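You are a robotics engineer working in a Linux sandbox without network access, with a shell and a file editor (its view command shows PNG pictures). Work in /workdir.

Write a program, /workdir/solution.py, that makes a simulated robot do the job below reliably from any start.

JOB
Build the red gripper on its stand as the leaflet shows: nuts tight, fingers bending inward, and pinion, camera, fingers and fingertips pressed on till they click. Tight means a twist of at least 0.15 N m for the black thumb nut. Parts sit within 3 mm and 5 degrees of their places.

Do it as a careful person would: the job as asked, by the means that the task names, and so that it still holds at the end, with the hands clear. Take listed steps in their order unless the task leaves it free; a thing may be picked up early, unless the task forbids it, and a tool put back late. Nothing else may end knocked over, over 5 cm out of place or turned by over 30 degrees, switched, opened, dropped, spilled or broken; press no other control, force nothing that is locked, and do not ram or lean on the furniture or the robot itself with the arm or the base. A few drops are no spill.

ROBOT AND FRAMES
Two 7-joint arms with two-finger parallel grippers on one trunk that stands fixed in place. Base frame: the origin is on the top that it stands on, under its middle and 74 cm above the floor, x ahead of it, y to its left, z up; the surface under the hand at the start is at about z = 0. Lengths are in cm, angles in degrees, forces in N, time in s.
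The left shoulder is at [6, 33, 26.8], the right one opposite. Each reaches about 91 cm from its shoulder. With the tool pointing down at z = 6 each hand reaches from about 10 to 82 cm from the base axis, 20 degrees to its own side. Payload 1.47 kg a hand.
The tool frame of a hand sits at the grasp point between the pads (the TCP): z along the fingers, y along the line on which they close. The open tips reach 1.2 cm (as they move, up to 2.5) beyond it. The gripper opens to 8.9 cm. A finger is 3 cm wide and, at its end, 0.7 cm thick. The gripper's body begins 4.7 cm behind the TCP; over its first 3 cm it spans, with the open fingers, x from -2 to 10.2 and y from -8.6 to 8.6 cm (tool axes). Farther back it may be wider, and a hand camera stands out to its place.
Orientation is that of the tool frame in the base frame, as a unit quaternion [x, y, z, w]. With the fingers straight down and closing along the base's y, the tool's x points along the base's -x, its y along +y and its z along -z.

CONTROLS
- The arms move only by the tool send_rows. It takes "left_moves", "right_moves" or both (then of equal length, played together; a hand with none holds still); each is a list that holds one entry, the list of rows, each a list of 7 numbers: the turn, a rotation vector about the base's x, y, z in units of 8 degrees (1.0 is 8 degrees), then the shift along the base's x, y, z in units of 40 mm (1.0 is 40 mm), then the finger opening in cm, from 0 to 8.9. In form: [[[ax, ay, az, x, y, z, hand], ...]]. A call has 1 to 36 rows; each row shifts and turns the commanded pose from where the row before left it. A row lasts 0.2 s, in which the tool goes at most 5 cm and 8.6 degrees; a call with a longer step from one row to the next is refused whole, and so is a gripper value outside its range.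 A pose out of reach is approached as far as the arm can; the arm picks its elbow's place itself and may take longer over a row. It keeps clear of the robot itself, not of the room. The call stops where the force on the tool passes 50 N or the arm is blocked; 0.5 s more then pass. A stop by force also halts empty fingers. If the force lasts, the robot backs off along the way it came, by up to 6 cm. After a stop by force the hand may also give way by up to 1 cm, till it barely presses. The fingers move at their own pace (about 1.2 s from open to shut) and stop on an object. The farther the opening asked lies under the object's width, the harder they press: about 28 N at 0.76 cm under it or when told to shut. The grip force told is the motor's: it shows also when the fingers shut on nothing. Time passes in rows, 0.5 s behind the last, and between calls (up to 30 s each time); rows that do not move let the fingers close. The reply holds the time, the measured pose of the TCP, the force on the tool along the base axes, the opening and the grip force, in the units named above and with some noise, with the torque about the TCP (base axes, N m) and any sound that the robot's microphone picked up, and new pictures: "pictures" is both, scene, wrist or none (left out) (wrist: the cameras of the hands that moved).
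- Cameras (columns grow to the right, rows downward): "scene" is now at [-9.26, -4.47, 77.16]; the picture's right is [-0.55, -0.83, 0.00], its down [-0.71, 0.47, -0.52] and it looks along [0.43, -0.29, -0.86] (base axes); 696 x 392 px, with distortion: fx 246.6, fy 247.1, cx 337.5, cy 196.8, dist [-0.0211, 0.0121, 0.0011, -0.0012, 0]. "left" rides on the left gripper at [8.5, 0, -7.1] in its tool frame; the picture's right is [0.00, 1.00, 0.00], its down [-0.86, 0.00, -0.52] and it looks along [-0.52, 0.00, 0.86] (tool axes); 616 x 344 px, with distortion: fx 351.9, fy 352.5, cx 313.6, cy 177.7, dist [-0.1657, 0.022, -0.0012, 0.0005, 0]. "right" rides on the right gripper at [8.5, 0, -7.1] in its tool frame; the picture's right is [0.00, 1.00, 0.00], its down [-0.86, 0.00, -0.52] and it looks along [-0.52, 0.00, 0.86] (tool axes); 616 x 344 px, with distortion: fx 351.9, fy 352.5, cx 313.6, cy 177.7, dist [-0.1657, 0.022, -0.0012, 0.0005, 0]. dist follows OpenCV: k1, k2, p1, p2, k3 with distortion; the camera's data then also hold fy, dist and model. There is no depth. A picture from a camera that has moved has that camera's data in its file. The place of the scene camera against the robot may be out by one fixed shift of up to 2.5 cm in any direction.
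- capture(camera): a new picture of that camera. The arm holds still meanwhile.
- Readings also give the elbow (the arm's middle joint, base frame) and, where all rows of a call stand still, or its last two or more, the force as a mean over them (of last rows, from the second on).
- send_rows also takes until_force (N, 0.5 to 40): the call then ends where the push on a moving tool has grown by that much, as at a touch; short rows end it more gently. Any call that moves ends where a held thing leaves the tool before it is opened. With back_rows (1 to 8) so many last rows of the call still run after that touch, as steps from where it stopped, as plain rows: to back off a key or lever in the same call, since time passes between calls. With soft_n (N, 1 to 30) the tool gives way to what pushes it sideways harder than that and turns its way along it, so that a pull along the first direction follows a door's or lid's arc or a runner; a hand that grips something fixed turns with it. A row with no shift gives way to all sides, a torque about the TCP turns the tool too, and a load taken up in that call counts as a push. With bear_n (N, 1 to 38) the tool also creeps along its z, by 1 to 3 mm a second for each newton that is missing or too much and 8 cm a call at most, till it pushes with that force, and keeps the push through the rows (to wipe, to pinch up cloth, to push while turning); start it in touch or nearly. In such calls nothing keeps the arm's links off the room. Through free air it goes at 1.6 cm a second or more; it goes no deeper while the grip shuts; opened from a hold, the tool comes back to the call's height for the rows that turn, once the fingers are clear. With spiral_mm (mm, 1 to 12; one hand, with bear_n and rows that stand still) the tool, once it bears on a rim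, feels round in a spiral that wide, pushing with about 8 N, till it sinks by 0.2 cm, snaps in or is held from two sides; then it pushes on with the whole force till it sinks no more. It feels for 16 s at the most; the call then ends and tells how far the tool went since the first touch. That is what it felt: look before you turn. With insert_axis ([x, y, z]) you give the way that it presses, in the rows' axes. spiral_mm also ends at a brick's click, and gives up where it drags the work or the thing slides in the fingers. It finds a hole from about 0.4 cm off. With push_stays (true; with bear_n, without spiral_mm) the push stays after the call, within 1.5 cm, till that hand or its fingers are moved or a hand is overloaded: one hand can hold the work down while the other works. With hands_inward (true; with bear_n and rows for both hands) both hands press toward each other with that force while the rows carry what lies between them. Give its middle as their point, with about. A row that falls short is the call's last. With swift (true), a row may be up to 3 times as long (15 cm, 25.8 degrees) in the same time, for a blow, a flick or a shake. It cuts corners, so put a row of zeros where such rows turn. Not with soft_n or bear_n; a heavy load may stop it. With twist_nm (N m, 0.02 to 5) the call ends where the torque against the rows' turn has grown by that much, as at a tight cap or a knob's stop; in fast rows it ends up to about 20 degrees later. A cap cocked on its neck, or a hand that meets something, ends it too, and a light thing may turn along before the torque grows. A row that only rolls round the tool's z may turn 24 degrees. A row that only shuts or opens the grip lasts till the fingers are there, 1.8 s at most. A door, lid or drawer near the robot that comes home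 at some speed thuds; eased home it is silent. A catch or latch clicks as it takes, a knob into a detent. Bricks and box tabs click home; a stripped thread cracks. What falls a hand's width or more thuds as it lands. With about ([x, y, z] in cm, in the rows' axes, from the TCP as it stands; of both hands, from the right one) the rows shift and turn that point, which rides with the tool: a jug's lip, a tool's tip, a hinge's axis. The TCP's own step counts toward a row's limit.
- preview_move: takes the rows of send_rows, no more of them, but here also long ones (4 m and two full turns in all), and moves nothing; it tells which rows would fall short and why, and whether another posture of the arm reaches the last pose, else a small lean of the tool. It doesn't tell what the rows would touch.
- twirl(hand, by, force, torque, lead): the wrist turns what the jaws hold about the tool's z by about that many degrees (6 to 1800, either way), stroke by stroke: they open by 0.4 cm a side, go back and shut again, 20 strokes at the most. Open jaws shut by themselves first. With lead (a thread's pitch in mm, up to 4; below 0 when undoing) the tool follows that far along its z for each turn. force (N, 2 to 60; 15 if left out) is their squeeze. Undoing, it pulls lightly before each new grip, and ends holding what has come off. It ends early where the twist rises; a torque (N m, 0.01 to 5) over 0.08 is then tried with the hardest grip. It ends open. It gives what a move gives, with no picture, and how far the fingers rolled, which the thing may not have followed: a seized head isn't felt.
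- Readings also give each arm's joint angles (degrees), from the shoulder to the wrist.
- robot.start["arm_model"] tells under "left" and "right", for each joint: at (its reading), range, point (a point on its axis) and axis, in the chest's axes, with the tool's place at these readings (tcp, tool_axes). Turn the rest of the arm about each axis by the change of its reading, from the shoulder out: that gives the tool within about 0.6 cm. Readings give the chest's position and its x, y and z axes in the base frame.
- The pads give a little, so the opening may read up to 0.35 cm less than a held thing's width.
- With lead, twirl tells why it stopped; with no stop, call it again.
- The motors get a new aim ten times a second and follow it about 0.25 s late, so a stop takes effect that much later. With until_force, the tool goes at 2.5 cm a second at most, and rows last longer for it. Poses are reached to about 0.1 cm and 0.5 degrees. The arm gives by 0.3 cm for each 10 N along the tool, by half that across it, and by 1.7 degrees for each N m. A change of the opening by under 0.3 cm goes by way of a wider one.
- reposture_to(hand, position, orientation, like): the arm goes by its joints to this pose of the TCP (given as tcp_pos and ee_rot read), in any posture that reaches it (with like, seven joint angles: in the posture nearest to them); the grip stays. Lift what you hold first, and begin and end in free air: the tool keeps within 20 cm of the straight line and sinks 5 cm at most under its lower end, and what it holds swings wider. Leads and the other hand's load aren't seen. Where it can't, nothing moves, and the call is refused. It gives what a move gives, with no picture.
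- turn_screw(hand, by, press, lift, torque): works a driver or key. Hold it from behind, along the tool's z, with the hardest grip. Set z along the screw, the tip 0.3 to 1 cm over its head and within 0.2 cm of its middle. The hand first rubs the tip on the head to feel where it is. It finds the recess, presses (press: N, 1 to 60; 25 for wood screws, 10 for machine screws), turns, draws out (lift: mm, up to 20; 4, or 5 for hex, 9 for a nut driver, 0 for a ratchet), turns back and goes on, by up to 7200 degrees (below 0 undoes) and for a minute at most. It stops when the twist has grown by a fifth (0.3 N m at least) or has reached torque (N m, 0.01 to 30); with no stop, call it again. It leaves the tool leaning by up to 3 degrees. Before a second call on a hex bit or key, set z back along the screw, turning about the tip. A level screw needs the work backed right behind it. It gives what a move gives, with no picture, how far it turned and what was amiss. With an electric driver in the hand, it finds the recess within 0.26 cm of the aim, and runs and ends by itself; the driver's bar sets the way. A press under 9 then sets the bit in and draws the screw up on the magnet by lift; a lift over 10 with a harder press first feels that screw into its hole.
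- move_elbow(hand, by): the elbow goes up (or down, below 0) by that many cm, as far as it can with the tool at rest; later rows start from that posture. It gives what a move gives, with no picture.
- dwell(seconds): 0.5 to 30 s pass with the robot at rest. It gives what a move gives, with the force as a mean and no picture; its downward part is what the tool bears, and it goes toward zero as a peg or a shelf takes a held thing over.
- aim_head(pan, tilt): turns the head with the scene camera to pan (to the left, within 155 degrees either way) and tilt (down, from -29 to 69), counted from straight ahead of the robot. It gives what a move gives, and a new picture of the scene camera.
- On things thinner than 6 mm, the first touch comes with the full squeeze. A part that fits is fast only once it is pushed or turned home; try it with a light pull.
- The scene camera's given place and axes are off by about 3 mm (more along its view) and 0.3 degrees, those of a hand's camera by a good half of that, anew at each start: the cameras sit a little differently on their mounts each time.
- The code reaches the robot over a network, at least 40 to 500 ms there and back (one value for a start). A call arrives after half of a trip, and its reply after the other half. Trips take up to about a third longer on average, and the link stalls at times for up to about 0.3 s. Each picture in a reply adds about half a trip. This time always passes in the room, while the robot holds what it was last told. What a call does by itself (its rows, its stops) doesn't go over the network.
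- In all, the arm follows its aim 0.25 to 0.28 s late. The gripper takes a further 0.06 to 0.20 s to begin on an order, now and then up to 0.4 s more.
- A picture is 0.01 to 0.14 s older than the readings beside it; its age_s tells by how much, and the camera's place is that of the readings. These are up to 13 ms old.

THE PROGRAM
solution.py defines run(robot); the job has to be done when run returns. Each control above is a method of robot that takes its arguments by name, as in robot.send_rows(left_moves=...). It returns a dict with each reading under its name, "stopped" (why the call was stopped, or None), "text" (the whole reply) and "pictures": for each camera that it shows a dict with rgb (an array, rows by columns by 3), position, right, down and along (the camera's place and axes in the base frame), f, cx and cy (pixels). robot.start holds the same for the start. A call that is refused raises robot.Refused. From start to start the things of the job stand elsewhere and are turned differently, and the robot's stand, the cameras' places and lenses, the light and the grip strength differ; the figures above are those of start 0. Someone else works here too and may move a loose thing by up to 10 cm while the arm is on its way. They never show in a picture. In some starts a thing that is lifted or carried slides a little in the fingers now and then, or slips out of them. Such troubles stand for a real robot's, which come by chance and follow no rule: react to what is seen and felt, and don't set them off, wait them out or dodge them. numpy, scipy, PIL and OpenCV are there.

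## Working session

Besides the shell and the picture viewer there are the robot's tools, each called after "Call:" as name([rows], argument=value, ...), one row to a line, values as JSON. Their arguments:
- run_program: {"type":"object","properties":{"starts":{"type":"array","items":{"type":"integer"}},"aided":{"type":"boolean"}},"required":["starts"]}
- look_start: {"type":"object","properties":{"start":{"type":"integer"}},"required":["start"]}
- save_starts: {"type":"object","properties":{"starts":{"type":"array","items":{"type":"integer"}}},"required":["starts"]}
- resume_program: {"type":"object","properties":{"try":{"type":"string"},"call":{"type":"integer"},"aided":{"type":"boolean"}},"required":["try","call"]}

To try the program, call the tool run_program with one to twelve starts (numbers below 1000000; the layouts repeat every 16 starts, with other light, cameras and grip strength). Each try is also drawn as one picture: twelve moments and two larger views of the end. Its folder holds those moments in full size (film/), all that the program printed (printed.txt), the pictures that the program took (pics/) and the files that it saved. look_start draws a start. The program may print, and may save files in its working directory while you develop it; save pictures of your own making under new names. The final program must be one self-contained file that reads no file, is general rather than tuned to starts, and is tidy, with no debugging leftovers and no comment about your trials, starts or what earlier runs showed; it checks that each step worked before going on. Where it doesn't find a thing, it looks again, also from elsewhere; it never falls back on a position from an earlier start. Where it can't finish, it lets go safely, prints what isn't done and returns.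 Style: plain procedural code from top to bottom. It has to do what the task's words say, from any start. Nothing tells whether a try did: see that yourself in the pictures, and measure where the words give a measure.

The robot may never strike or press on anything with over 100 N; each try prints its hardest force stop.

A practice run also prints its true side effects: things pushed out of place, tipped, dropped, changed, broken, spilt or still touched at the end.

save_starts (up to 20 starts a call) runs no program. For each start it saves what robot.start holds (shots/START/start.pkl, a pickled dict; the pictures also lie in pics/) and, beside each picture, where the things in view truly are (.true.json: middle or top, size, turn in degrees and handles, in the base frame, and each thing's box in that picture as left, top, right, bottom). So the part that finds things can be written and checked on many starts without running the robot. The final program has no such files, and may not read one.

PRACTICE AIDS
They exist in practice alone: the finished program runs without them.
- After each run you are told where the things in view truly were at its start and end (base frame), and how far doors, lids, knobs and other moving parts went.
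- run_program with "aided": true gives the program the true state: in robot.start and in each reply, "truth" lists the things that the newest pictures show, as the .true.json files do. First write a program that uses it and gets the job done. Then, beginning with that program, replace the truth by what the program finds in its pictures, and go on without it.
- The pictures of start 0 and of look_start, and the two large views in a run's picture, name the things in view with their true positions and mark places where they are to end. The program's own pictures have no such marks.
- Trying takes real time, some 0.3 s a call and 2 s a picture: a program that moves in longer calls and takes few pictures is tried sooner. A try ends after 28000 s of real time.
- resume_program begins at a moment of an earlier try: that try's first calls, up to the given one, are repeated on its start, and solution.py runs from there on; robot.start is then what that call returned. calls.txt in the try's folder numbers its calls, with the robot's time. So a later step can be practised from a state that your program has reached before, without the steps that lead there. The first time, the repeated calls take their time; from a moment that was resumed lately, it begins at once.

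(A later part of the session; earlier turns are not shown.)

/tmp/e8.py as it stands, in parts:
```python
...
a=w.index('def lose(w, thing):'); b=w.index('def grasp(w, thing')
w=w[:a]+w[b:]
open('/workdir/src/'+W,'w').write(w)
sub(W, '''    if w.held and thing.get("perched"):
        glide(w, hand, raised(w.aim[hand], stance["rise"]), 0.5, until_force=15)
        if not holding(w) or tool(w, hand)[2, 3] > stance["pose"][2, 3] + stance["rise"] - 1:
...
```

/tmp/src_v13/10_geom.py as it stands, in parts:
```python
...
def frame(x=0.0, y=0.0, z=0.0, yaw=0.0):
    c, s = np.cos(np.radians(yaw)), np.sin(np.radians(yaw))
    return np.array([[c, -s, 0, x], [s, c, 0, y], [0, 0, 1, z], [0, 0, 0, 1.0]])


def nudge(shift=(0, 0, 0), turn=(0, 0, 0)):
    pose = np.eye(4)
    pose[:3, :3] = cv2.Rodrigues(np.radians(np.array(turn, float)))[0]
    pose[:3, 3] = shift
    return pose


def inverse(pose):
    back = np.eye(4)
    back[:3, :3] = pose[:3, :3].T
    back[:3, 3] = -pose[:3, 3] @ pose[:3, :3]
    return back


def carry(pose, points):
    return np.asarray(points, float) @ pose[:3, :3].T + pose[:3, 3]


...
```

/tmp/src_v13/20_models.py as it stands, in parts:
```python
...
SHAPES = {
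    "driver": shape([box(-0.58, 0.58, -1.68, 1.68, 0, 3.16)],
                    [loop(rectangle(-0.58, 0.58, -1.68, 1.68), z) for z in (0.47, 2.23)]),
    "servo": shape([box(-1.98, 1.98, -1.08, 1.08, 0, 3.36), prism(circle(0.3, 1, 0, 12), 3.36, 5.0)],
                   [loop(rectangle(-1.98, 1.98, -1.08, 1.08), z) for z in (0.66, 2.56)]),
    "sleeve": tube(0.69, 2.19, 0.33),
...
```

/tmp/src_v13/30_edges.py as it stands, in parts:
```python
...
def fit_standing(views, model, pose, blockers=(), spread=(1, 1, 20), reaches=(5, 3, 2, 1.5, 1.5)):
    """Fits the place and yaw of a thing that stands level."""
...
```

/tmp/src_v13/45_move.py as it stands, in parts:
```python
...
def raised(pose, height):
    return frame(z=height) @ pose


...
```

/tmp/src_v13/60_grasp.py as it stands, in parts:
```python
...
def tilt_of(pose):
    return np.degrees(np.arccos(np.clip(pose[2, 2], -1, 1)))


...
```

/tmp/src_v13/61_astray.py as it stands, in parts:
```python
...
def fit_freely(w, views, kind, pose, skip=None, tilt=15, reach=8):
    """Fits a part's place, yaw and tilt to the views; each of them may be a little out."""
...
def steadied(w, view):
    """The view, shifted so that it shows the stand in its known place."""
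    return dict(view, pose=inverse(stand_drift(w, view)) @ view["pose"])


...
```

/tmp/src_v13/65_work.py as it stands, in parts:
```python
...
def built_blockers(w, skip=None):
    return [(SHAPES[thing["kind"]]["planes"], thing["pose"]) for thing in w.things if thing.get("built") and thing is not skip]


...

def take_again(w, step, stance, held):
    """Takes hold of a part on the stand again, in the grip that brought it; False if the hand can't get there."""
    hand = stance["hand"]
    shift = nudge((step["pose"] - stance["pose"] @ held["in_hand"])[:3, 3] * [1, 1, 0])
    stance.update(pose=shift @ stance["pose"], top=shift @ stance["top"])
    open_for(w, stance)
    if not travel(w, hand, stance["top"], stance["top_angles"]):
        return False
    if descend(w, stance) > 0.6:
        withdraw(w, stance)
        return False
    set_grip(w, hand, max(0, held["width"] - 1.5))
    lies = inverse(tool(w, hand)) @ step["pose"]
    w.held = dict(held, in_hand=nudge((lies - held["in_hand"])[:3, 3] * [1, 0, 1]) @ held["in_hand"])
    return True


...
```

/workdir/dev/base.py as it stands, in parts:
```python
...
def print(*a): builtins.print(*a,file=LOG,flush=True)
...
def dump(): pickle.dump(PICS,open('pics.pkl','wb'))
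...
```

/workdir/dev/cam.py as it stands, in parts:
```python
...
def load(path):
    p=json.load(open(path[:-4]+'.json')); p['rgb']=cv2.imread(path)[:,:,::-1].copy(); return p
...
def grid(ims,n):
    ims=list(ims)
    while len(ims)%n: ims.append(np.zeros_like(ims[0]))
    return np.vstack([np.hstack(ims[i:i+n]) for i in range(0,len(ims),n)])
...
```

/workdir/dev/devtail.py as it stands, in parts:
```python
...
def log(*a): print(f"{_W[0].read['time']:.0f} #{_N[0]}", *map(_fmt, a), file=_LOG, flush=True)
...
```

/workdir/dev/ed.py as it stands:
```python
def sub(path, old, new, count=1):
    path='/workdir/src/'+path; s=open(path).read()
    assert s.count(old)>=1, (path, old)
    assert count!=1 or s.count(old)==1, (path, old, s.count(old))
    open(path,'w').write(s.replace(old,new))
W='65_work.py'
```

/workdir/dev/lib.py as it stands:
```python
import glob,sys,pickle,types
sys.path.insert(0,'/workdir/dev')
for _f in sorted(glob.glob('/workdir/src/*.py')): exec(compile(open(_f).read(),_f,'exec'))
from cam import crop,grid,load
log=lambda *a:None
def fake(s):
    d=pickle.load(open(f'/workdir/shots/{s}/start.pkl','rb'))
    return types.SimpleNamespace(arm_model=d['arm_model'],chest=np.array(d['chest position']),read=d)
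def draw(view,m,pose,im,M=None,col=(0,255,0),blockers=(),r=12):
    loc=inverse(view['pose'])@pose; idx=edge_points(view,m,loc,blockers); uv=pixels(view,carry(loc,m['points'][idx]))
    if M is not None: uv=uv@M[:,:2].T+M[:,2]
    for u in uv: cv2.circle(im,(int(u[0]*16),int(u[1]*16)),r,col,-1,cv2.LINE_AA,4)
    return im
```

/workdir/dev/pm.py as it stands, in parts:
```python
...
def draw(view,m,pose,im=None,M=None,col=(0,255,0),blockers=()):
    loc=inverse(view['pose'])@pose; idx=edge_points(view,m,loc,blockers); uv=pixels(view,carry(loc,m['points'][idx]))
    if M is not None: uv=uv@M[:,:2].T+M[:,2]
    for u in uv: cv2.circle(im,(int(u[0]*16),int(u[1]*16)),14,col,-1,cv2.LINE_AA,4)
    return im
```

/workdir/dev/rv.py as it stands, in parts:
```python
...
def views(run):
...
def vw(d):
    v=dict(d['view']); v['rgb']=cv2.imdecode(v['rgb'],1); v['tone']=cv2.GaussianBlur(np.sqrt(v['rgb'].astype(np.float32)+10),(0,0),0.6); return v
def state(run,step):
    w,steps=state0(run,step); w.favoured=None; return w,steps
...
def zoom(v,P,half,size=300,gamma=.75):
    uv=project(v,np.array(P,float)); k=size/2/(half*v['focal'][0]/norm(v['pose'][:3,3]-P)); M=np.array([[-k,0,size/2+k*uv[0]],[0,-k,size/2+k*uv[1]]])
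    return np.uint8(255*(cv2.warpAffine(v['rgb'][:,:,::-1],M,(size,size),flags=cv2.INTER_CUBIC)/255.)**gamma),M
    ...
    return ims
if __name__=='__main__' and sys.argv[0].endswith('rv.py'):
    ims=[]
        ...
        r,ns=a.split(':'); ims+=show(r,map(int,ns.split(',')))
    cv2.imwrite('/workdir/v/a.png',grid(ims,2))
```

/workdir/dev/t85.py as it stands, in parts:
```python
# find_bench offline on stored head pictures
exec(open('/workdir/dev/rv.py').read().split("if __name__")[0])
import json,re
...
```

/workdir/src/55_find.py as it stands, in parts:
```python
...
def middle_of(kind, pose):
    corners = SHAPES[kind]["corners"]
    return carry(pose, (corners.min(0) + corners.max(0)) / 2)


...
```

```bash
cd /workdir && awk '/STEP 1 /{f=1} /STEP 2 /{f=0} f' runs/038_start241/log.txt | cut -c1-260; grep -h SLID runs/0[23]*/log.txt | wc -l; for f in runs/0[23]*/log.txt; do awk -v r=$f '/=== STEP/{k=$6} /SLID/{ if ($4=="True" || 1) print substr(r,6,13), k, $0}' $f; done | awk '{print}' | sed 's/  */ /g' | cut -c1-130 | head -120
```

```text
130 #56 === STEP 1 servo cpu 54.426
130 #56 fetch servo left [ 19.555 -12.484] 0.000 1.091 (0 0 0 0 0) [ 73  18   0 127   0  34  72] True 7.829 4.000
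146 #66   seen (([ 19.594 -12.68 ] 1.149 0.731))
152 #67   down False [-0.02   0.042 -0.059]
153 #68   grip 2.190 27.900 (-0.700 -0.700 -1.400)
153 #69   load servo [ 0.043  0.033  0.     0.    -0.     0.177] 0.596
155 #70 bring [29.393 12.944 16.505] [ 41 -13   0 161   0  32 130] 2.312 0.557
157 #72   stand [29.366 11.833 -0.005] [ 0.069 -0.052 -0.005 -0.006 -0.     0.142] 0.817
157 #72   load servo [-0.292  0.    -0.     0.    -0.    -0.   ] 0.399
157 #72 SLID True [  0.4     0.     -0.417  -0.    -35.14    0.   ] 0.727
160 #73 bring [29.338 11.976 16.788] [ 55   9   0 136 -21  67 159] 3.217 0.520
161 #75   stand [29.402 11.917 -0.008] [-0.084  0.036 -0.008 -0.002 -0.    -0.127] 0.865
161 #75   load servo [-0.012  0.     0.    -0.    -0.     0.   ] 0.746
162 #77   stand [29.408 11.923 -0.001] [-0.006  0.006 -0.001 -0.003  0.003 -0.001] 0.853
162 #77   load servo [-0.013  0.     0.    -0.    -0.     0.   ] 0.718
166 #78   sink 4 [ 0.041 -0.135  0.468] (-0.900 0.200 0.200) (-0.020 -0.040 0.010) True 
183 #79   spiral [ 0.101 -0.365  0.228]  (left joints allow a turn about the tool's z of: [340.0, -10.0] the left tool went since the first touch: [-0.01, -0.23, -0.17])
187 #82   stand [29.405 11.975 -0.006] [-0.052 -0.004 -0.006 -0.001  0.002 -0.059] 0.821
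187 #82   built servo [ 0.141  0.05  -0.     0.277] 0.446
187 #82   fastened True True
53
023_start26/l sleeve 341 #172 SLID False [ -0.327 -0. 0.037 -0. -23.502 -0. ] 0.543
023_start26/l deck 423 #219 SLID False [ 0.042 0. 0.627 0. 5.227 -0. ] 0.551
023_start28/l deck 375 #159 SLID False [-0.007 0. -0.313 0. -0.206 -0. ] 0.612
023_start28/l deck 414 #176 SLID False [-0.021 -0. -0.421 -0. 0.316 -0. ] 0.706
023_start34/l driver 103 #51 SLID True [ -0.127 -0. -0.017 -0. -35.204 0. ] 0.930
023_start38/l deck 416 #211 SLID False [-0.001 0. -0.532 0. 0.298 -0. ] 0.590
023_start47/l cover 390 #220 SLID False [ 0.055 0. 0.024 -0. 24.72 0. ] 0.487
023_start47/l cover 422 #237 SLID False [ 0.043 0. -0.38 0. -0.047 -0. ] 0.716
025_start49/l sleeve 827 #356 SLID True [ 0.421 -0. -0.087 0. -3.226 0. ] 0.711
025_start49/l sleeve 859 #371 SLID False [-0.016 -0. -0.001 0. -3.428 0. ] 0.596
025_start55/l sleeve 1055 #441 SLID True [ 0.176 -0. 0.061 0. -0.485 0. ] 0.732
026_start1/lo deck 660 #304 SLID False [ 0.032 -0. 0.051 0. 0.031 0. ] 0.298
026_start3/lo nut 934 #425 SLID False [ -0.848 0. -0.036 -0. -48.149 -0. ] 0.444
026_start4/lo pinion 537 #285 SLID False [ 0.134 -0. -0.475 0. 50.172 -0. ] 0.534
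026_start4/lo slider 742 #394 SLID False [-0.338 0. -0.594 0. 0.138 0. ] 0.499
026_start4/lo slider 768 #413 SLID False [-0.162 0. -0.646 0. -0.866 0. ] 0.791
026_start4/lo nut 1046 #570 SLID True [ 0.169 0. 0.079 -0. 1.223 0. ] 0.732
026_start5/lo fingertip 1271 #626 SLID True [ 0.304 0. -0.248 0. 10.4 -0. ] 0.833
026_start9/lo deck 478 #247 SLID False [-0.013 0. -0.205 0. 0.311 -0. ] 0.700
026_start9/lo finger 1561 #782 SLID False [ 0.095 -0. -0.246 0. 11.665 -0. ] 0.301
029_start102/ cover 880 #423 SLID False [-0.01 -0. 0.15 -0. 3.554 0. ] 0.780
029_start102/ cover 1016 #473 SLID False [ 0.073 0. 0.343 -0. 8.251 0. ] 0.843
029_start106/ finger 2089 #882 SLID False [ 0.161 0. -0.052 -0. 16.35 0. ] 0.340
029_start108/ slider 1086 #518 SLID True [ -0.539 0. -0.614 -0. -10.22 0. ] 0.418
031_start211/ deck 469 #201 SLID False [ 0.049 -0.001 -0.579 -0. -0.098 0. ] 0.657
031_start214/ servo 166 #75 SLID True [ 0.237 0. -0.366 0. -3.315 -0. ] 0.585
031_start217/ pinion 457 #231 SLID True [-0.615 -0. 0.064 -0. -1.126 -0. ] 0.636
031_start217/ fingertip 2058 #573 SLID True [ 0.805 -0. 0.037 0. 39.599 -0. ] 0.923
031_start217/ fingertip 2064 #577 SLID True [ -0.362 -0. -0.275 -0. -35.91 0. ] 0.967
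036_start220/ servo 174 #79 SLID True [ 0.232 0. -0.052 -0. -35.545 0. ] 0.635
036_start221/ deck 400 #196 SLID False [ 0.047 -0. -0.586 0. -0.681 -0. ] 0.750
036_start221/ finger 1732 #539 SLID True [ 0.51 0. -0.033 0. 42.14 -0. ] 0.764
036_start221/ finger 1811 #570 SLID False [ -0.669 -0. -0.263 0. -31.762 0. ] 0.648
036_start222/ deck 934 #377 SLID False [-0.049 0. -0.893 -0. 0.159 0. ] 0.650
036_start222/ slider 1182 #494 SLID False [-0.065 -0. -0.107 -0. -5.281 0. ] 0.616
036_start223/ cover 781 #341 SLID False [ 0.016 -0. -0.118 -0. 23.894 0. ] 0.570
036_start229/ deck 429 #196 SLID False [-0.01 -0. -0.312 -0. -0.647 0. ] 0.688
036_start229/ fingertip 1996 #668 SLID True [ 0.042 -0. 0.119 -0. -12.559 0. ] 0.856
037_start110/ pinion 1443 #564 SLID False [ 0.272 0. -0.055 -0. -49.455 -0. ] 0.739
038_start235/ nut 1409 #508 SLID True [ 0.032 -0. 0.189 0. 1.524 -0. ] 0.668
038_start238/ deck 669 #249 SLID False [-0.23 -0. -0.597 -0. 0.913 -0. ] 0.695
038_start239/ cover 662 #315 SLID False [ 0.037 -0. -0.046 -0. 24.398 0. ] 0.514
038_start241/ servo 157 #72 SLID True [ 0.4 0. -0.417 -0. -35.14 0. ] 0.727
038_start241/ sleeve 296 #123 SLID True [ 0.071 0. 0.082 -0. 0.026 -0. ] 0.835
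038_start241/ deck 570 #252 SLID False [-0.068 0. -0.436 -0. 0.133 -0. ] 0.699
038_start241/ deck 615 #272 SLID False [-0.052 -0. -0.264 0. -0.005 0. ] 0.774
038_start241/ deck 841 #376 SLID False [-0.08 0. -0.48 0. 0.11 -0. ] 0.585
038_start241/ deck 876 #391 SLID False [-0.012 0. -0.656 -0. 0.104 -0. ] 0.709
038_start241/ deck 1003 #456 SLID False [-0.014 0. -0.361 0. 0.062 -0. ] 0.623
038_start241/ deck 1106 #507 SLID False [-0.069 -0. -0.553 -0. -0.491 0. ] 0.691
038_start241/ deck 1173 #539 SLID False [ 0.019 0. -0.267 0. 0.037 -0. ] 0.660
038_start242/ sleeve 427 #208 SLID True [ 0.087 -0. 0.1 0. -0.685 0. ] 0.627
038_start242/ slider 650 #334 SLID False [-0.143 0. -0.26 -0. -5.011 0. ] 0.580
```

```bash
cd /workdir && cat > /tmp/a.py <<'E'
exec(open('/workdir/dev/rv.py').read().split("if __name__")[0])
V=views('038_start241'); ims=[]
for n in sorted(V):
    if 72<=n<=92:
        v=vw(V[n]); im,M=zoom(v,np.array([29.4,13,5]),5,340); cv2.putText(im,str(n),(3,14),0,.5,(0,0,255),1)
        ims.append(im)
cv2.imwrite('/workdir/v/a.png',grid(ims,4))
E
python3 /tmp/a.py; grep '^7[89] \|^8[01] ' runs/038_start241/texts.txt | sed 's/right_[^|]*|//g' | cut -c1-700
```

```text
78 send_rows {'until_force': 4} time: 166.1 | left_tcp_pos: [29.31, 12.03, 7.38] | left_ee_rot: [0.677, 0.672, 0.214, -0.212] | left_wrist_force: [-0.9, 0.2, 0.2] | left_torque: [-0.02, -0.04, 0.01] | left_gripper_width: 2.19 | left_grasp_force: 28.0 | left_joint angles: [52.4, 8.6, 2.7, 135.9, -21.5, 67.0, 158.9] | left_elbow: [11.77, 25.1, 55.06] |         left joints allow a turn about the tool's z of: [340.0, -10.0] | chest position: [-0.0, 0.0, 26.79] | chest axes: [[1.0, 0.0, 0.0], [0.0, 1.0, 0.0], [0.0, 0.0, 1.0]] | head pan, tilt: [0.1, 62.0] | stopped in row 16 (left hand): the force on the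 tool changed by as much as was asked; the commanded pose now lies on the row's line, as far a
79 send_rows {'bear_n': 10, 'spiral_mm': 3, 'insert_axis': [0, 0, -1]} time: 183.3 | left_tcp_pos: [29.37, 11.8, 7.14] | left_ee_rot: [0.665, 0.672, 0.234, -0.228] | left_wrist_force: [-3.1, 1.7, 9.3] | left_mean force: [-0.08, -2.07, 7.43] | left_torque: [0.24, 0.13, 0.03] | left_gripper_width: 2.19 | left_grasp_force: 27.9 | left_joint angles: [52.8, 11.6, 3.4, 133.1, -22.3, 70.0, 161.3] | left_elbow: [12.49, 23.91, 54.54] |          left joints allow a turn about the tool's z of: [340.0, -10.0] | the left tool went since the first touch: [-0.01, -0.23, -0.17] | chest position: [-0.0, 0.0, 26.79] | chest axes: [[1.0, 0.0, 0.0001], [0.0, 1.0, 0.0], [-0.0001, 0.0, 1.0]] | head pan, tilt: [0.
80 send_rows {} time: 184.7 | left_tcp_pos: [29.34, 11.81, 7.14] | left_ee_rot: [0.665, 0.672, 0.233, -0.229] | left_wrist_force: [0.7, -0.1, -0.5] | left_mean force: [0.1, -0.1, 0.51] | left_torque: [0.02, 0.0, 0.02] | left_gripper_width: 3.33 | left_grasp_force: 0.1 | left_joint angles: [52.8, 11.6, 3.4, 133.1, -22.2, 70.0, 161.2] | left_elbow: [12.49, 23.91, 54.54] |          left joints allow a turn about the tool's z of: [340.0, -10.0] | chest position: [-0.0, 0.0, 26.79] | chest axes: [[1.0, 0.0, 0.0], [0.0, 1.0, 0.0], [0.0, 0.0, 1.0]] | head pan, tilt: [0.1, 62.0]
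81 send_rows {} time: 187.3 | left_tcp_pos: [29.49, 11.7, 16.44] | left_ee_rot: [0.666, 0.672, 0.231, -0.226] | left_wrist_force: [-0.1, 0.6, 0.1] | left_torque: [0.01, 0.05, 0.0] | left_gripper_width: 3.33 | left_grasp_force: 0.0 | left_joint angles: [52.5, 0.7, 4.4, 128.9, -19.8, 83.6, 155.6] | left_elbow: [9.07, 28.33, 55.97] |         left joints allow a turn about the tool's z of: [330.0, -10.0] | chest position: [-0.0, 0.0, 26.79] | chest axes: [[1.0, 0.0, 0.0], [0.0, 1.0, 0.0], [0.0, 0.0, 1.0]] | head pan, tilt: [0.1, 62.0]
```

View /workdir/v/a.png

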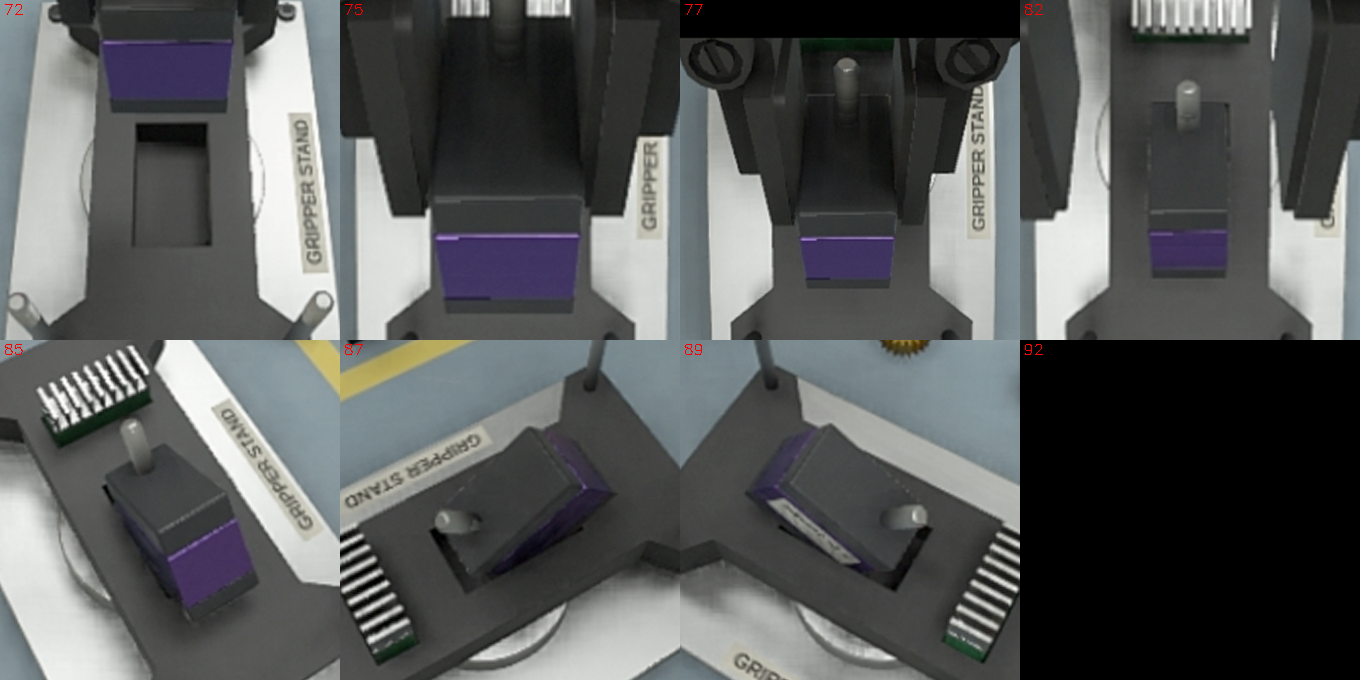

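```bash
cd /workdir && sed -n 60,125p src/30_edges.py; cat > /tmp/a.py <<'E'
import glob,re,collections,numpy as np
S=collections.defaultdict(list)
for r in sorted(glob.glob('/workdir/runs/03[168]_*')+glob.glob('/workdir/runs/02[23]_*')):
    L=open(r+'/log.txt').read().split('\n'); last=None
    for i,l in enumerate(L):
        if '=== STEP' in l: kind=l.split()[5]; last=None
        m=re.search(r'(sink \d+|spiral) \[([^\]]*)\]',l)
        if m: last=(float(m[2].split()[2]),m[1])
        if 'fastened' in l and last: S[kind].append(last)
for k,v in S.items():
    z=np.array([a for a,b in v]); print(k,len(v),np.percentile(z,[0,5,50,95,100]).round(2),'spirals',sorted(round(a,2) for a,b in v if b=='spiral')[-12:],sum(b=='spiral' for a,b in v))
E
python3 /tmp/a.py
```

```text
    return index[keep]


def match_edges(view, model, local, index, reach):
    """For each edge sample: its pixel, its normal, the offset to the picture's edge and that edge's clearness."""
    spots = pixels(view, carry(local, model["points"][index]))
    along = pixels(view, carry(local, model["points"][index] + 0.02 * model["ways"][index])) - spots
    along /= np.maximum(norm(along), 1e-6)[:, None]
    normal = np.c_[-along[:, 1], along[:, 0]]
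    steps = np.arange(-2 * np.ceil(reach) - 2, 2 * np.ceil(reach) + 3) / 2
    line = spots[:, None] + steps[:, None] * normal[:, None]
    profile = sum(sample(view["tone"], line + side * along[:, None]) for side in (-1, 0, 1)) / 3
    slope = norm(profile[:, 2:] - profile[:, :-2])
    before, middle, after = slope[:, :-2], slope[:, 1:-1], slope[:, 2:]
    offsets = steps[2:-2] + 0.25 * (before - after) / np.minimum(before - 2 * middle + after, -1e-6)
    clear = middle ** 2 / (middle ** 2 + 0.3 ** 2) * ((middle >= before) & (middle > after))
    best = (clear * middle ** 0.3 * np.exp(-0.5 * (steps[2:-2] / (0.6 * reach)) ** 2)).argmax(1)
    rows = np.arange(len(index))
    return spots, normal, np.clip(offsets[rows, best], -reach - 1, reach + 1), clear[rows, best]


def fit(scenes, place, guess, spread, reaches=(5, 3, 2, 1.5, 1.5)):
    """Adjusts the numbers in guess until the edges of the models lie on those in the pictures.

    scenes lists (view, model, blockers); place(numbers, k) gives the model's pose in the k-th camera's frame.
    Returns the numbers and the share of the model's edges that the pictures bear out."""
    numbers, spread = np.array(guess, float), np.array(spread, float)
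    support, shown = 0.0, {}
    for stage, reach in enumerate(reaches):
        blocks, misses, weights, lengths = [], [], [], []
        for k, (view, model, blockers) in enumerate(scenes):
            local = place(numbers, k)
            if stage % 2 == 0:
                shown[k] = edge_points(view, model, local, blockers)
            index = shown[k]
            if len(index) < 4:
                continue
            spots, normal, offset, clear = match_edges(view, model, local, index, reach)
            moved = [pixels(view, carry(place(numbers + 1e-3 * unit, k), model["points"][index]))
                     for unit in np.eye(len(numbers))]
            blocks.append(np.einsum("pnj,nj->np", np.array(moved) - spots, normal) * 1e3)
            misses.append(offset)
            weights.append(clear * model["weights"][index])
            lengths.append(model["weights"][index])
        if not blocks:
            return numbers, 0.0
        slopes, misses, weights = np.vstack(blocks), np.concatenate(misses), np.concatenate(weights)
        step = np.zeros(len(numbers))
        for scale in (reach, 0.5 * reach, 0.35 * reach):
            trust = weights / (1 + ((misses - slopes @ step) / scale) ** 2) ** 2
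            step = np.linalg.solve(slopes.T @ (slopes * trust[:, None]) + np.diag(spread ** -2),
                                   slopes.T @ (misses * trust) + (guess - numbers) / spread ** 2)
        numbers += step
        support = (weights * np.exp(-0.5 * ((misses - slopes @ step) / 0.7) ** 2)).sum() / np.concatenate(lengths).sum()
    return numbers, support


def fit_standing(views, model, pose, blockers=(), spread=(1, 1, 20), reaches=(5, 3, 2, 1.5, 1.5)):
    """Fits the place and yaw of a thing that stands level."""
    backs = [inverse(view["pose"]) for view in views]
    moved = lambda n: frame(*(pose[:2, 3] + n[:2]), 0, n[2]) @ frame(*-pose[:2, 3]) @ pose
    numbers, support = fit([(view, model, blockers) for view in views], lambda n, k: backs[k] @ moved(n),
                           np.zeros(3), spread, reaches)
    return moved(numbers), support


driver 59 [-0.05 -0.04  0.    0.08  0.27] spirals [-0.05, -0.0, 0.0, 0.03, 0.04] 5
servo 58 [-0.03 -0.02  0.02  0.08  0.23] spirals [-0.01, -0.01, -0.0, 0.01, 0.03, 0.03, 0.03, 0.05, 0.05, 0.07, 0.22, 0.23] 15
sleeve 231 [-0.35 -0.16  0.    0.05  0.33] spirals [0.03, 0.03, 0.03, 0.03, 0.03, 0.03, 0.04, 0.04, 0.05, 0.05, 0.05, 0.05] 123
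deck 54 [-0.34 -0.25  0.02  0.06  0.38] spirals [-0.17, -0.08, -0.05, -0.01, 0.01, 0.01, 0.02, 0.02, 0.03, 0.06, 0.07, 0.38] 18
pinion 53 [-0.09  0.01  0.05  0.1   0.12] spirals [-0.09, 0.01, 0.05] 3
slider 106 [-0.02 -0.01  0.04  0.14  0.27] spirals [0.0, 0.05, 0.07, 0.08, 0.11, 0.12, 0.14, 0.15, 0.18] 9
cover 52 [-0.2  -0.13  0.02  0.07  0.3 ] spirals [0.0, 0.0, 0.01, 0.01, 0.01, 0.01, 0.02, 0.03, 0.04, 0.05, 0.29, 0.3] 21
nut 207 [-0.09  0.38  0.5   0.55  0.62] spirals [0.48, 0.48, 0.48, 0.48, 0.48, 0.48, 0.49, 0.49, 0.49, 0.49, 0.49, 0.53] 70
camera 51 [-0.15 -0.01  0.03  0.08  0.25] spirals [-0.0, 0.01, 0.02, 0.02, 0.02, 0.03, 0.03, 0.04, 0.04, 0.05] 10
finger 102 [-0.04 -0.03  0.03  0.2   0.29] spirals [-0.02, -0.02, -0.02, -0.01, -0.01, -0.01, 0.0, 0.02, 0.03, 0.14, 0.15, 0.15] 16
fingertip 99 [-0.18 -0.04  0.01  0.17  0.44] spirals [-0.04, -0.03, -0.02, -0.02, -0.01, 0.01, 0.08, 0.13, 0.14, 0.16, 0.17] 11
```

```bash
cd /workdir && cat > dev/t86.py <<'E'
# three-view check of the last built part
exec(open('/workdir/dev/rv.py').read().split("if __name__")[0])
import collections
def cases(run):
    V=views(run); cps=sorted((int(f.split('_')[-1][:-4]),int(f.split('/cp')[-1].split('_')[0])) for f in glob.glob(f'/workdir/runs/{run}/cp*_*.pkl'))
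    for n,k in cps:
        if k==0: continue
        ds=[V[m] for m in sorted(V) if m>n and V[m]['role']=='before'][:3]
        if len(ds)<3 or any(n<m<=ds[-1]['n'] for m,_ in cps): continue
        w,steps=state(run,k); yield k-1,w,steps[k-1],[vw(d) for d in ds]
if __name__=='__main__':
  out=[]
  for run in sorted(glob.glob('/workdir/runs/'+sys.argv[1])):
    run=run.split('/')[-1]; line=run+' '
    for k,w,step,vs in cases(run):
        vs=[steadied(w,v) for v in vs]; kind=step['kind']
        p0,s0=fit_standing(vs,SHAPES[kind],step['pose'],built_blockers(w,step),(0.1,0.1,1),(3,2,1.5))
        p1,s1=fit_freely(w,vs,kind,step['pose'],step,15,14)
        off=inverse(step['pose'])@p1; dz=(middle_of(kind,p1)-middle_of(kind,step['pose']))[2]
        out.append((run,k,kind,s0,s1,tilt_of(off),dz))
    pickle.dump(out,open(sys.argv[2],'wb'))
E
(timeout 560 python3 dev/t86.py '038_*' /tmp/o1.pkl & timeout 560 python3 dev/t86.py '036_*' /tmp/o2.pkl; wait); cat > /tmp/b.py <<'E'
import pickle,collections,numpy as np,glob
S=collections.defaultdict(list)
for f in glob.glob('/tmp/o[1234].pkl'):
    for o in pickle.load(open(f,'rb')): S[o[2]].append(o)
for k,v in S.items():
    a=np.array([o[3:] for o in v]); print(k,len(v),'s0',np.percentile(a[:,0],[0,5,50]).round(2),'gain',np.percentile(a[:,1]-a[:,0],[50,95,100]).round(2),'tilt',np.percentile(a[:,2],[50,95,100]).round(1),'dz',np.percentile(a[:,3],[0,5,50,95,100]).round(2))
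    for o in sorted(v,key=lambda o:o[3])[:2]: print('     ',o[0],o[1],np.round(o[3:],2))
E
python3 /tmp/b.py
```

```text
driver 23 s0 [0.52 0.54 0.67] gain [0.03 0.06 0.1 ] tilt [1.6 3.6 4.4] dz [0.01 0.02 0.1  0.15 0.17]
      038_start234 0 [0.52 0.58 4.38 0.02]
      036_start227 0 [0.54 0.54 2.16 0.09]
servo 23 s0 [0.25 0.35 0.43] gain [0.01 0.08 0.11] tilt [ 2.1  4.9 15.9] dz [-0.16 -0.09  0.01  0.33  0.39]
      038_start241 1 [ 0.25  0.33 15.89  0.39]
      038_start234 1 [0.35 0.39 2.99 0.13]
sleeve 92 s0 [0.58 0.63 0.71] gain [0.   0.07 0.09] tilt [ 2.6  5.2 10.6] dz [-0.03  0.01  0.05  0.08  0.12]
      038_start234 2 [0.58 0.64 4.46 0.09]
      038_start240 2 [0.59 0.65 3.92 0.08]
deck 22 s0 [0.64 0.66 0.72] gain [0.04 0.07 0.07] tilt [0.1 0.2 0.3] dz [0.04 0.05 0.07 0.08 0.09]
      038_start240 6 [0.64 0.71 0.15 0.09]
      038_start234 6 [0.66 0.69 0.09 0.07]
pinion 21 s0 [0.42 0.43 0.5 ] gain [0.08 0.16 0.18] tilt [5.6 7.8 8.9] dz [0.07 0.08 0.12 0.16 0.17]
      038_start234 7 [0.42 0.56 2.46 0.13]
      038_start240 7 [0.43 0.61 5.04 0.13]
slider 42 s0 [0.41 0.54 0.65] gain [0.03 0.12 0.25] tilt [0.8 1.2 1.6] dz [-0.25 -0.06  0.06  0.12  0.13]
      036_start224 9 [0.41 0.67 0.43 0.1 ]
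      038_start234 8 [0.52 0.55 0.4  0.09]
cover 21 s0 [0.39 0.68 0.76] gain [0.02 0.05 0.32] tilt [0.2 0.4 0.4] dz [-0.17 -0.01  0.02  0.05  0.05]
      036_start229 10 [ 0.39  0.71  0.4  -0.17]
      038_start234 10 [0.68 0.71 0.41 0.01]
nut 83 s0 [0.57 0.6  0.69] gain [0.06 0.13 0.14] tilt [2.1 2.8 2.9] dz [-0.05 -0.01  0.03  0.06  0.08]
      038_start242 13 [0.57 0.67 2.82 0.01]
      038_start234 11 [0.58 0.65 2.18 0.05]
camera 20 s0 [0.5  0.53 0.6 ] gain [-0.13  0.15  0.15] tilt [12.8 19.  21.2] dz [-0.33 -0.33 -0.13  0.09  0.1 ]
      036_start227 15 [ 0.5   0.42 18.94 -0.2 ]
      038_start234 15 [ 0.54  0.4  15.09 -0.33]
finger 40 s0 [0.38 0.45 0.51] gain [0.02 0.06 0.08] tilt [0.1 0.5 3.8] dz [-0.07 -0.06 -0.    0.03  0.07]
      038_start234 16 [ 0.38  0.41  0.18 -0.02]
      038_start234 17 [ 0.44  0.48  0.11 -0.02]
fingertip 20 s0 [0.44 0.52 0.58] gain [0.07 0.09 0.11] tilt [1.  1.7 1.9] dz [-0.01 -0.01  0.03  0.08  0.11]
      036_start220 18 [0.44 0.52 0.75 0.03]
      038_start234 18 [0.53 0.59 0.97 0.07]
```

```bash
cd /workdir && cat > /tmp/e.py <<'E'
exec(open('/workdir/dev/ed.py').read())
sub(W,'''def take_again(''','''def askew(w, views, step):
    """Whether these views fit the part clearly better when it is tilted or too high than when it is in its place."""
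    kind, views = step["kind"], [steadied(w, view) for view in views]
    corners, fits = SHAPES[kind]["corners"], []
    for turn in [(0, 0, 0)] + [tilt * axis for tilt in (-28, -14, 14, 28) for axis in np.eye(3)[:2]]:
        tilted = nudge(turn=turn)
        fits.append(fit_freely(w, views, kind, step["pose"] @ raised(tilted, -carry(tilted, corners)[:, 2].min()), step, 15, 14))
    pose, best = max(fits, key=lambda pair: pair[1])
    level = fit_freely(w, views, kind, step["pose"], step, 1e-3, 4)[1]
    log("  askew?", kind, level, best, tilt_of(pose), (middle_of(kind, pose) - middle_of(kind, step["pose"]))[2])
    return best > level + 0.1 and (tilt_of(pose) > 7 or (middle_of(kind, pose) - middle_of(kind, step["pose"]))[2] > 0.4)


def take_again(''')
E
python3 /tmp/e.py; cat > dev/t87.py <<'E'
src=open('/workdir/dev/t86.py').read(); exec(src[:src.rindex("if __name__")])
out=[]; L=[]
log=lambda *a:L.append(a)
for run in sorted(glob.glob('/workdir/runs/'+sys.argv[1])):
    run=run.split('/')[-1]
    for k,w,step,vs in cases(run):
        if step['kind'] in sys.argv[3].split(','):
            t=time.time(); a=askew(w,vs,step); out.append((run,k,step['kind'],*L[-1][2:],a,time.time()-t))
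    pickle.dump(out,open(sys.argv[2],'wb'))
E
rm /tmp/o?.pkl; (timeout 560 python3 dev/t87.py '03[81]_*' /tmp/o1.pkl driver,servo,slider & timeout 560 python3 dev/t87.py '036_*' /tmp/o2.pkl driver,servo,slider,deck,cover,sleeve; wait); cat > /tmp/b.py <<'E'
import pickle,collections,numpy as np,glob
S=collections.defaultdict(list)
for f in glob.glob('/tmp/o[1234].pkl'):
    for o in pickle.load(open(f,'rb')): S[o[2]].append(o)
for k,v in S.items():
    a=np.array([o[3:] for o in v],float); print(k,len(v),'level',np.percentile(a[:,0],[0,5,50]).round(2),'gain',np.percentile(a[:,1]-a[:,0],[50,95,100]).round(2),'tilt',np.percentile(a[:,2],[50,95,100]).round(1),'dz',np.percentile(a[:,3],[0,5,50,95,100]).round(2),a[:,4].sum(),a[:,5].mean().round(1))
    for o in sorted(v,key=lambda o:o[3]-o[4])[:3]: print('     ',o[0],o[1],np.round(o[3:],2))
E
python3 /tmp/b.py
```

```text
driver 35 level [0.56 0.62 0.7 ] gain [-0.01  0.02  0.03] tilt [1.6 3.3 4.4] dz [0.01 0.03 0.09 0.16 0.17] 0.0 0.9
      031_start215 0 [0.64 0.68 2.78 0.08 0.   0.98]
      038_start237 0 [0.67 0.69 1.54 0.09 0.   0.71]
      031_start217 0 [0.74 0.75 1.46 0.07 0.   0.68]
servo 35 level [0.26 0.39 0.48] gain [-0.02  0.04  0.1 ] tilt [ 1.8  4.3 15.9] dz [-0.16 -0.11 -0.    0.32  0.39] 0.0 1.1
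      036_start222 1 [ 0.38  0.48  3.53 -0.16  0.    1.31]
      038_start241 1 [ 0.26  0.33 15.89  0.39  0.    1.22]
      038_start243 1 [0.49 0.52 3.95 0.03 0.   1.18]
slider 62 level [0.43 0.59 0.7 ] gain [0.   0.03 0.25] tilt [0.7 1.2 2.3] dz [-0.25 -0.02  0.06  0.12  0.19] 0.0 1.2
      036_start224 9 [0.43 0.68 0.09 0.19 0.   1.49]
      038_start239 9 [ 0.55  0.67  1.18 -0.25  0.    1.47]
      038_start243 8 [0.6  0.65 0.49 0.06 0.   1.55]
sleeve 48 level [0.64 0.67 0.75] gain [-0.    0.04  0.05] tilt [ 2.2  5.2 10.6] dz [-0.03  0.    0.06  0.08  0.09] 0.0 0.7
      036_start230 5 [0.78 0.83 0.29 0.04 0.   0.53]
      036_start227 2 [0.66 0.71 2.18 0.08 0.   0.66]
      036_start228 3 [0.7  0.75 0.86 0.06 0.   0.74]
deck 12 level [0.7  0.71 0.77] gain [0.   0.   0.01] tilt [0.1 0.2 0.2] dz [0.04 0.04 0.06 0.08 0.08] 0.0 2.0
      036_start227 6 [0.7  0.71 0.2  0.06 0.   1.81]
      036_start222 6 [0.79 0.79 0.2  0.04 0.   2.28]
      036_start225 6 [0.74 0.75 0.21 0.08 0.   1.64]
cover 12 level [0.66 0.69 0.78] gain [0.   0.03 0.05] tilt [0.2 0.4 0.4] dz [-0.17 -0.08  0.02  0.04  0.05] 0.0 1.7
      036_start229 10 [ 0.66  0.71  0.33 -0.17  0.    1.85]
      036_start221 10 [0.81 0.82 0.41 0.04 0.   1.97]
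      036_start223 10 [0.77 0.78 0.21 0.03 0.   1.82]
```

```bash
cd /workdir && cat > /tmp/a.py <<'E'
src=open('/workdir/dev/t86.py').read(); exec(src[:src.rindex("if __name__")])
for k,w,step,vs in cases('038_start241'):
    if k==1: break
vs=[steadied(w,v) for v in vs]; ims=[]
for ang in (21,25,30):
  for dx in (-0.1,-0.32,-0.6):
    t=nudge(turn=(0,ang,0)); P=step['pose']@frame(dx)@raised(t,-carry(t,SHAPES['servo']['corners'])[:,2].min())
    for reach in (14,6):
        p,s=fit_freely(w,vs,'servo',P,step,15,reach); print(ang,dx,reach,round(s,2),round(tilt_of(p),1),(inverse(step['pose'])@p)[:3,3])
t=nudge(turn=(0,21,0)); P=step['pose']@frame(-.32)@raised(t,-carry(t,SHAPES['servo']['corners'])[:,2].min())
for Q in (step['pose'],P):
  for v in vs:
    im,M=zoom(v,np.array([29.4,13,5]),4,400); draw(v,SHAPES['servo'],Q,im,M,blockers=built_blockers(w,step)); ims.append(im)
cv2.imwrite('/workdir/v/a.png',grid(ims,3))
E
python3 /tmp/a.py
```

```text
21 -0.1 14 0.34 20.9 [-0.721  0.054  1.091]
21 -0.1 6 0.21 20.7 [-0.134  0.187  0.692]
21 -0.32 14 0.34 25.3 [-1.031  0.031  0.941]
21 -0.32 6 0.22 18.4 [-0.146  0.101  0.779]
21 -0.6 14 0.4 29.0 [-1.262  0.168  0.881]
21 -0.6 6 0.39 27.3 [-1.135  0.172  0.871]
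25 -0.1 14 0.27 5.9 [0.681 0.097 0.884]
25 -0.1 6 0.22 23.7 [-0.124  0.202  0.543]
25 -0.32 14 0.35 25.9 [-1.018  0.031  1.033]
25 -0.32 6 0.21 21.9 [-0.245  0.128  0.798]
25 -0.6 14 0.4 28.2 [-1.207  0.071  0.898]
25 -0.6 6 0.32 24.7 [-0.932  0.152  0.762]
30 -0.1 14 0.2 25.6 [0.182 0.027 0.839]
30 -0.1 6 0.2 24.2 [0.232 0.061 0.846]
30 -0.32 14 0.26 34.9 [-0.899  0.045  0.83 ]
30 -0.32 6 0.21 24.9 [-0.192  0.11   0.71 ]
30 -0.6 14 0.37 28.3 [-1.146  0.089  0.994]
30 -0.6 6 0.26 33.8 [-0.936  0.078  0.726]
```

View /workdir/v/a.png

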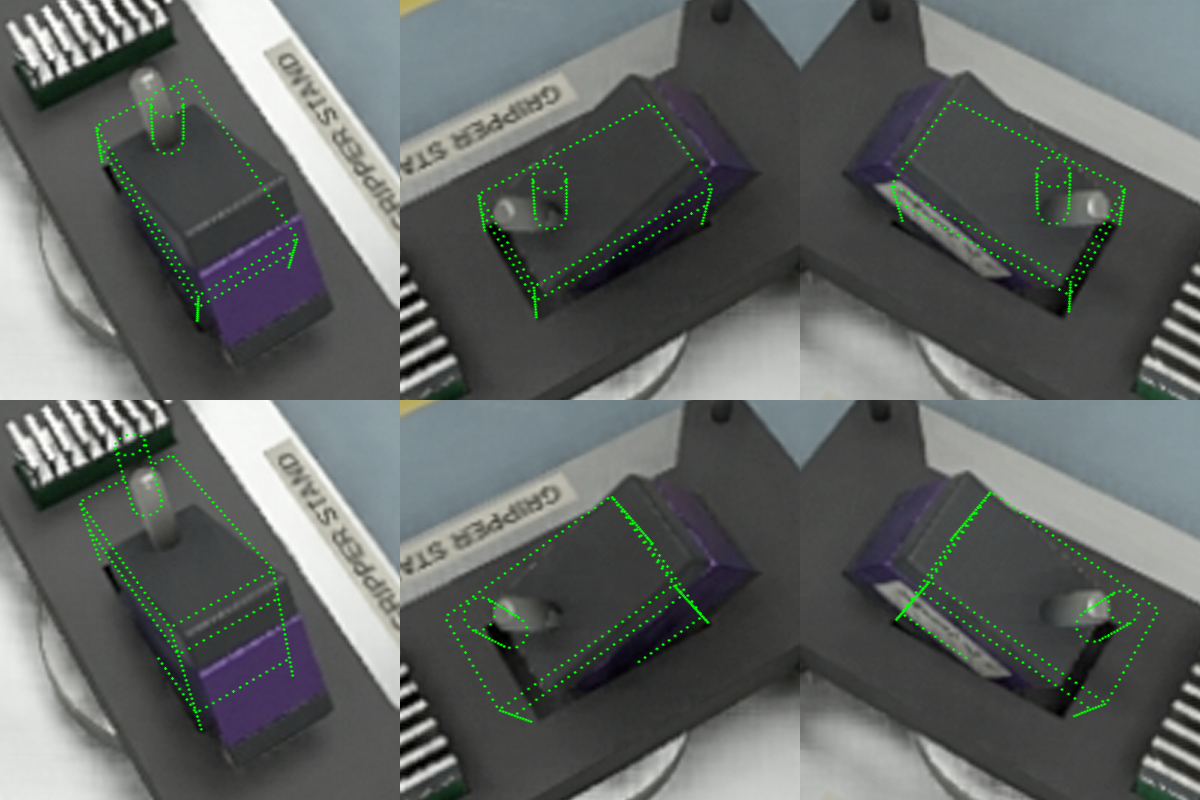

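```bash
cd /workdir && cat > /tmp/e.py <<'E'
exec(open('/workdir/dev/ed.py').read())
sub(W,'''        tilted = nudge(turn=turn)
''','''        tilted = nudge((0, 0, 0.7 * corners[:, 2].max()), turn) @ frame(z=-0.7 * corners[:, 2].max())
''')
E
python3 /tmp/e.py; rm /tmp/o?.pkl; (timeout 560 python3 dev/t87.py '03[8]_*' /tmp/o1.pkl driver,servo & timeout 560 python3 dev/t87.py '03[16]_*' /tmp/o2.pkl driver,servo; wait);python3 /tmp/b.py; grep -n "def nudge" -A8 src/10_geom.py
```

```text
driver 35 level [0.56 0.62 0.7 ] gain [0.01 0.03 0.06] tilt [1.7 3.9 5.7] dz [0.01 0.03 0.07 0.14 0.15] 0.0 0.8
      036_start221 0 [0.7  0.76 1.2  0.08 0.   1.06]
      031_start215 0 [0.64 0.68 2.78 0.08 0.   0.58]
      038_start237 0 [0.67 0.69 1.54 0.09 0.   0.96]
servo 35 level [0.26 0.39 0.48] gain [-0.    0.07  0.33] tilt [ 1.9 18.3 37.3] dz [-0.13 -0.11 -0.01  0.36  0.61] 1.0 1.0
      038_start241 1 [ 0.26  0.6  37.27  0.61  1.    0.77]
      036_start222 1 [ 0.38  0.51  3.56 -0.13  0.    0.76]
      038_start234 1 [ 0.39  0.43 18.97  0.27  0.    0.96]
19:def nudge(shift=(0, 0, 0), turn=(0, 0, 0)):
20-    pose = np.eye(4)
21-    pose[:3, :3] = cv2.Rodrigues(np.radians(np.array(turn, float)))[0]
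22-    pose[:3, 3] = shift
23-    return pose
24-
25-
26-def inverse(pose):
27-    back = np.eye(4)
```

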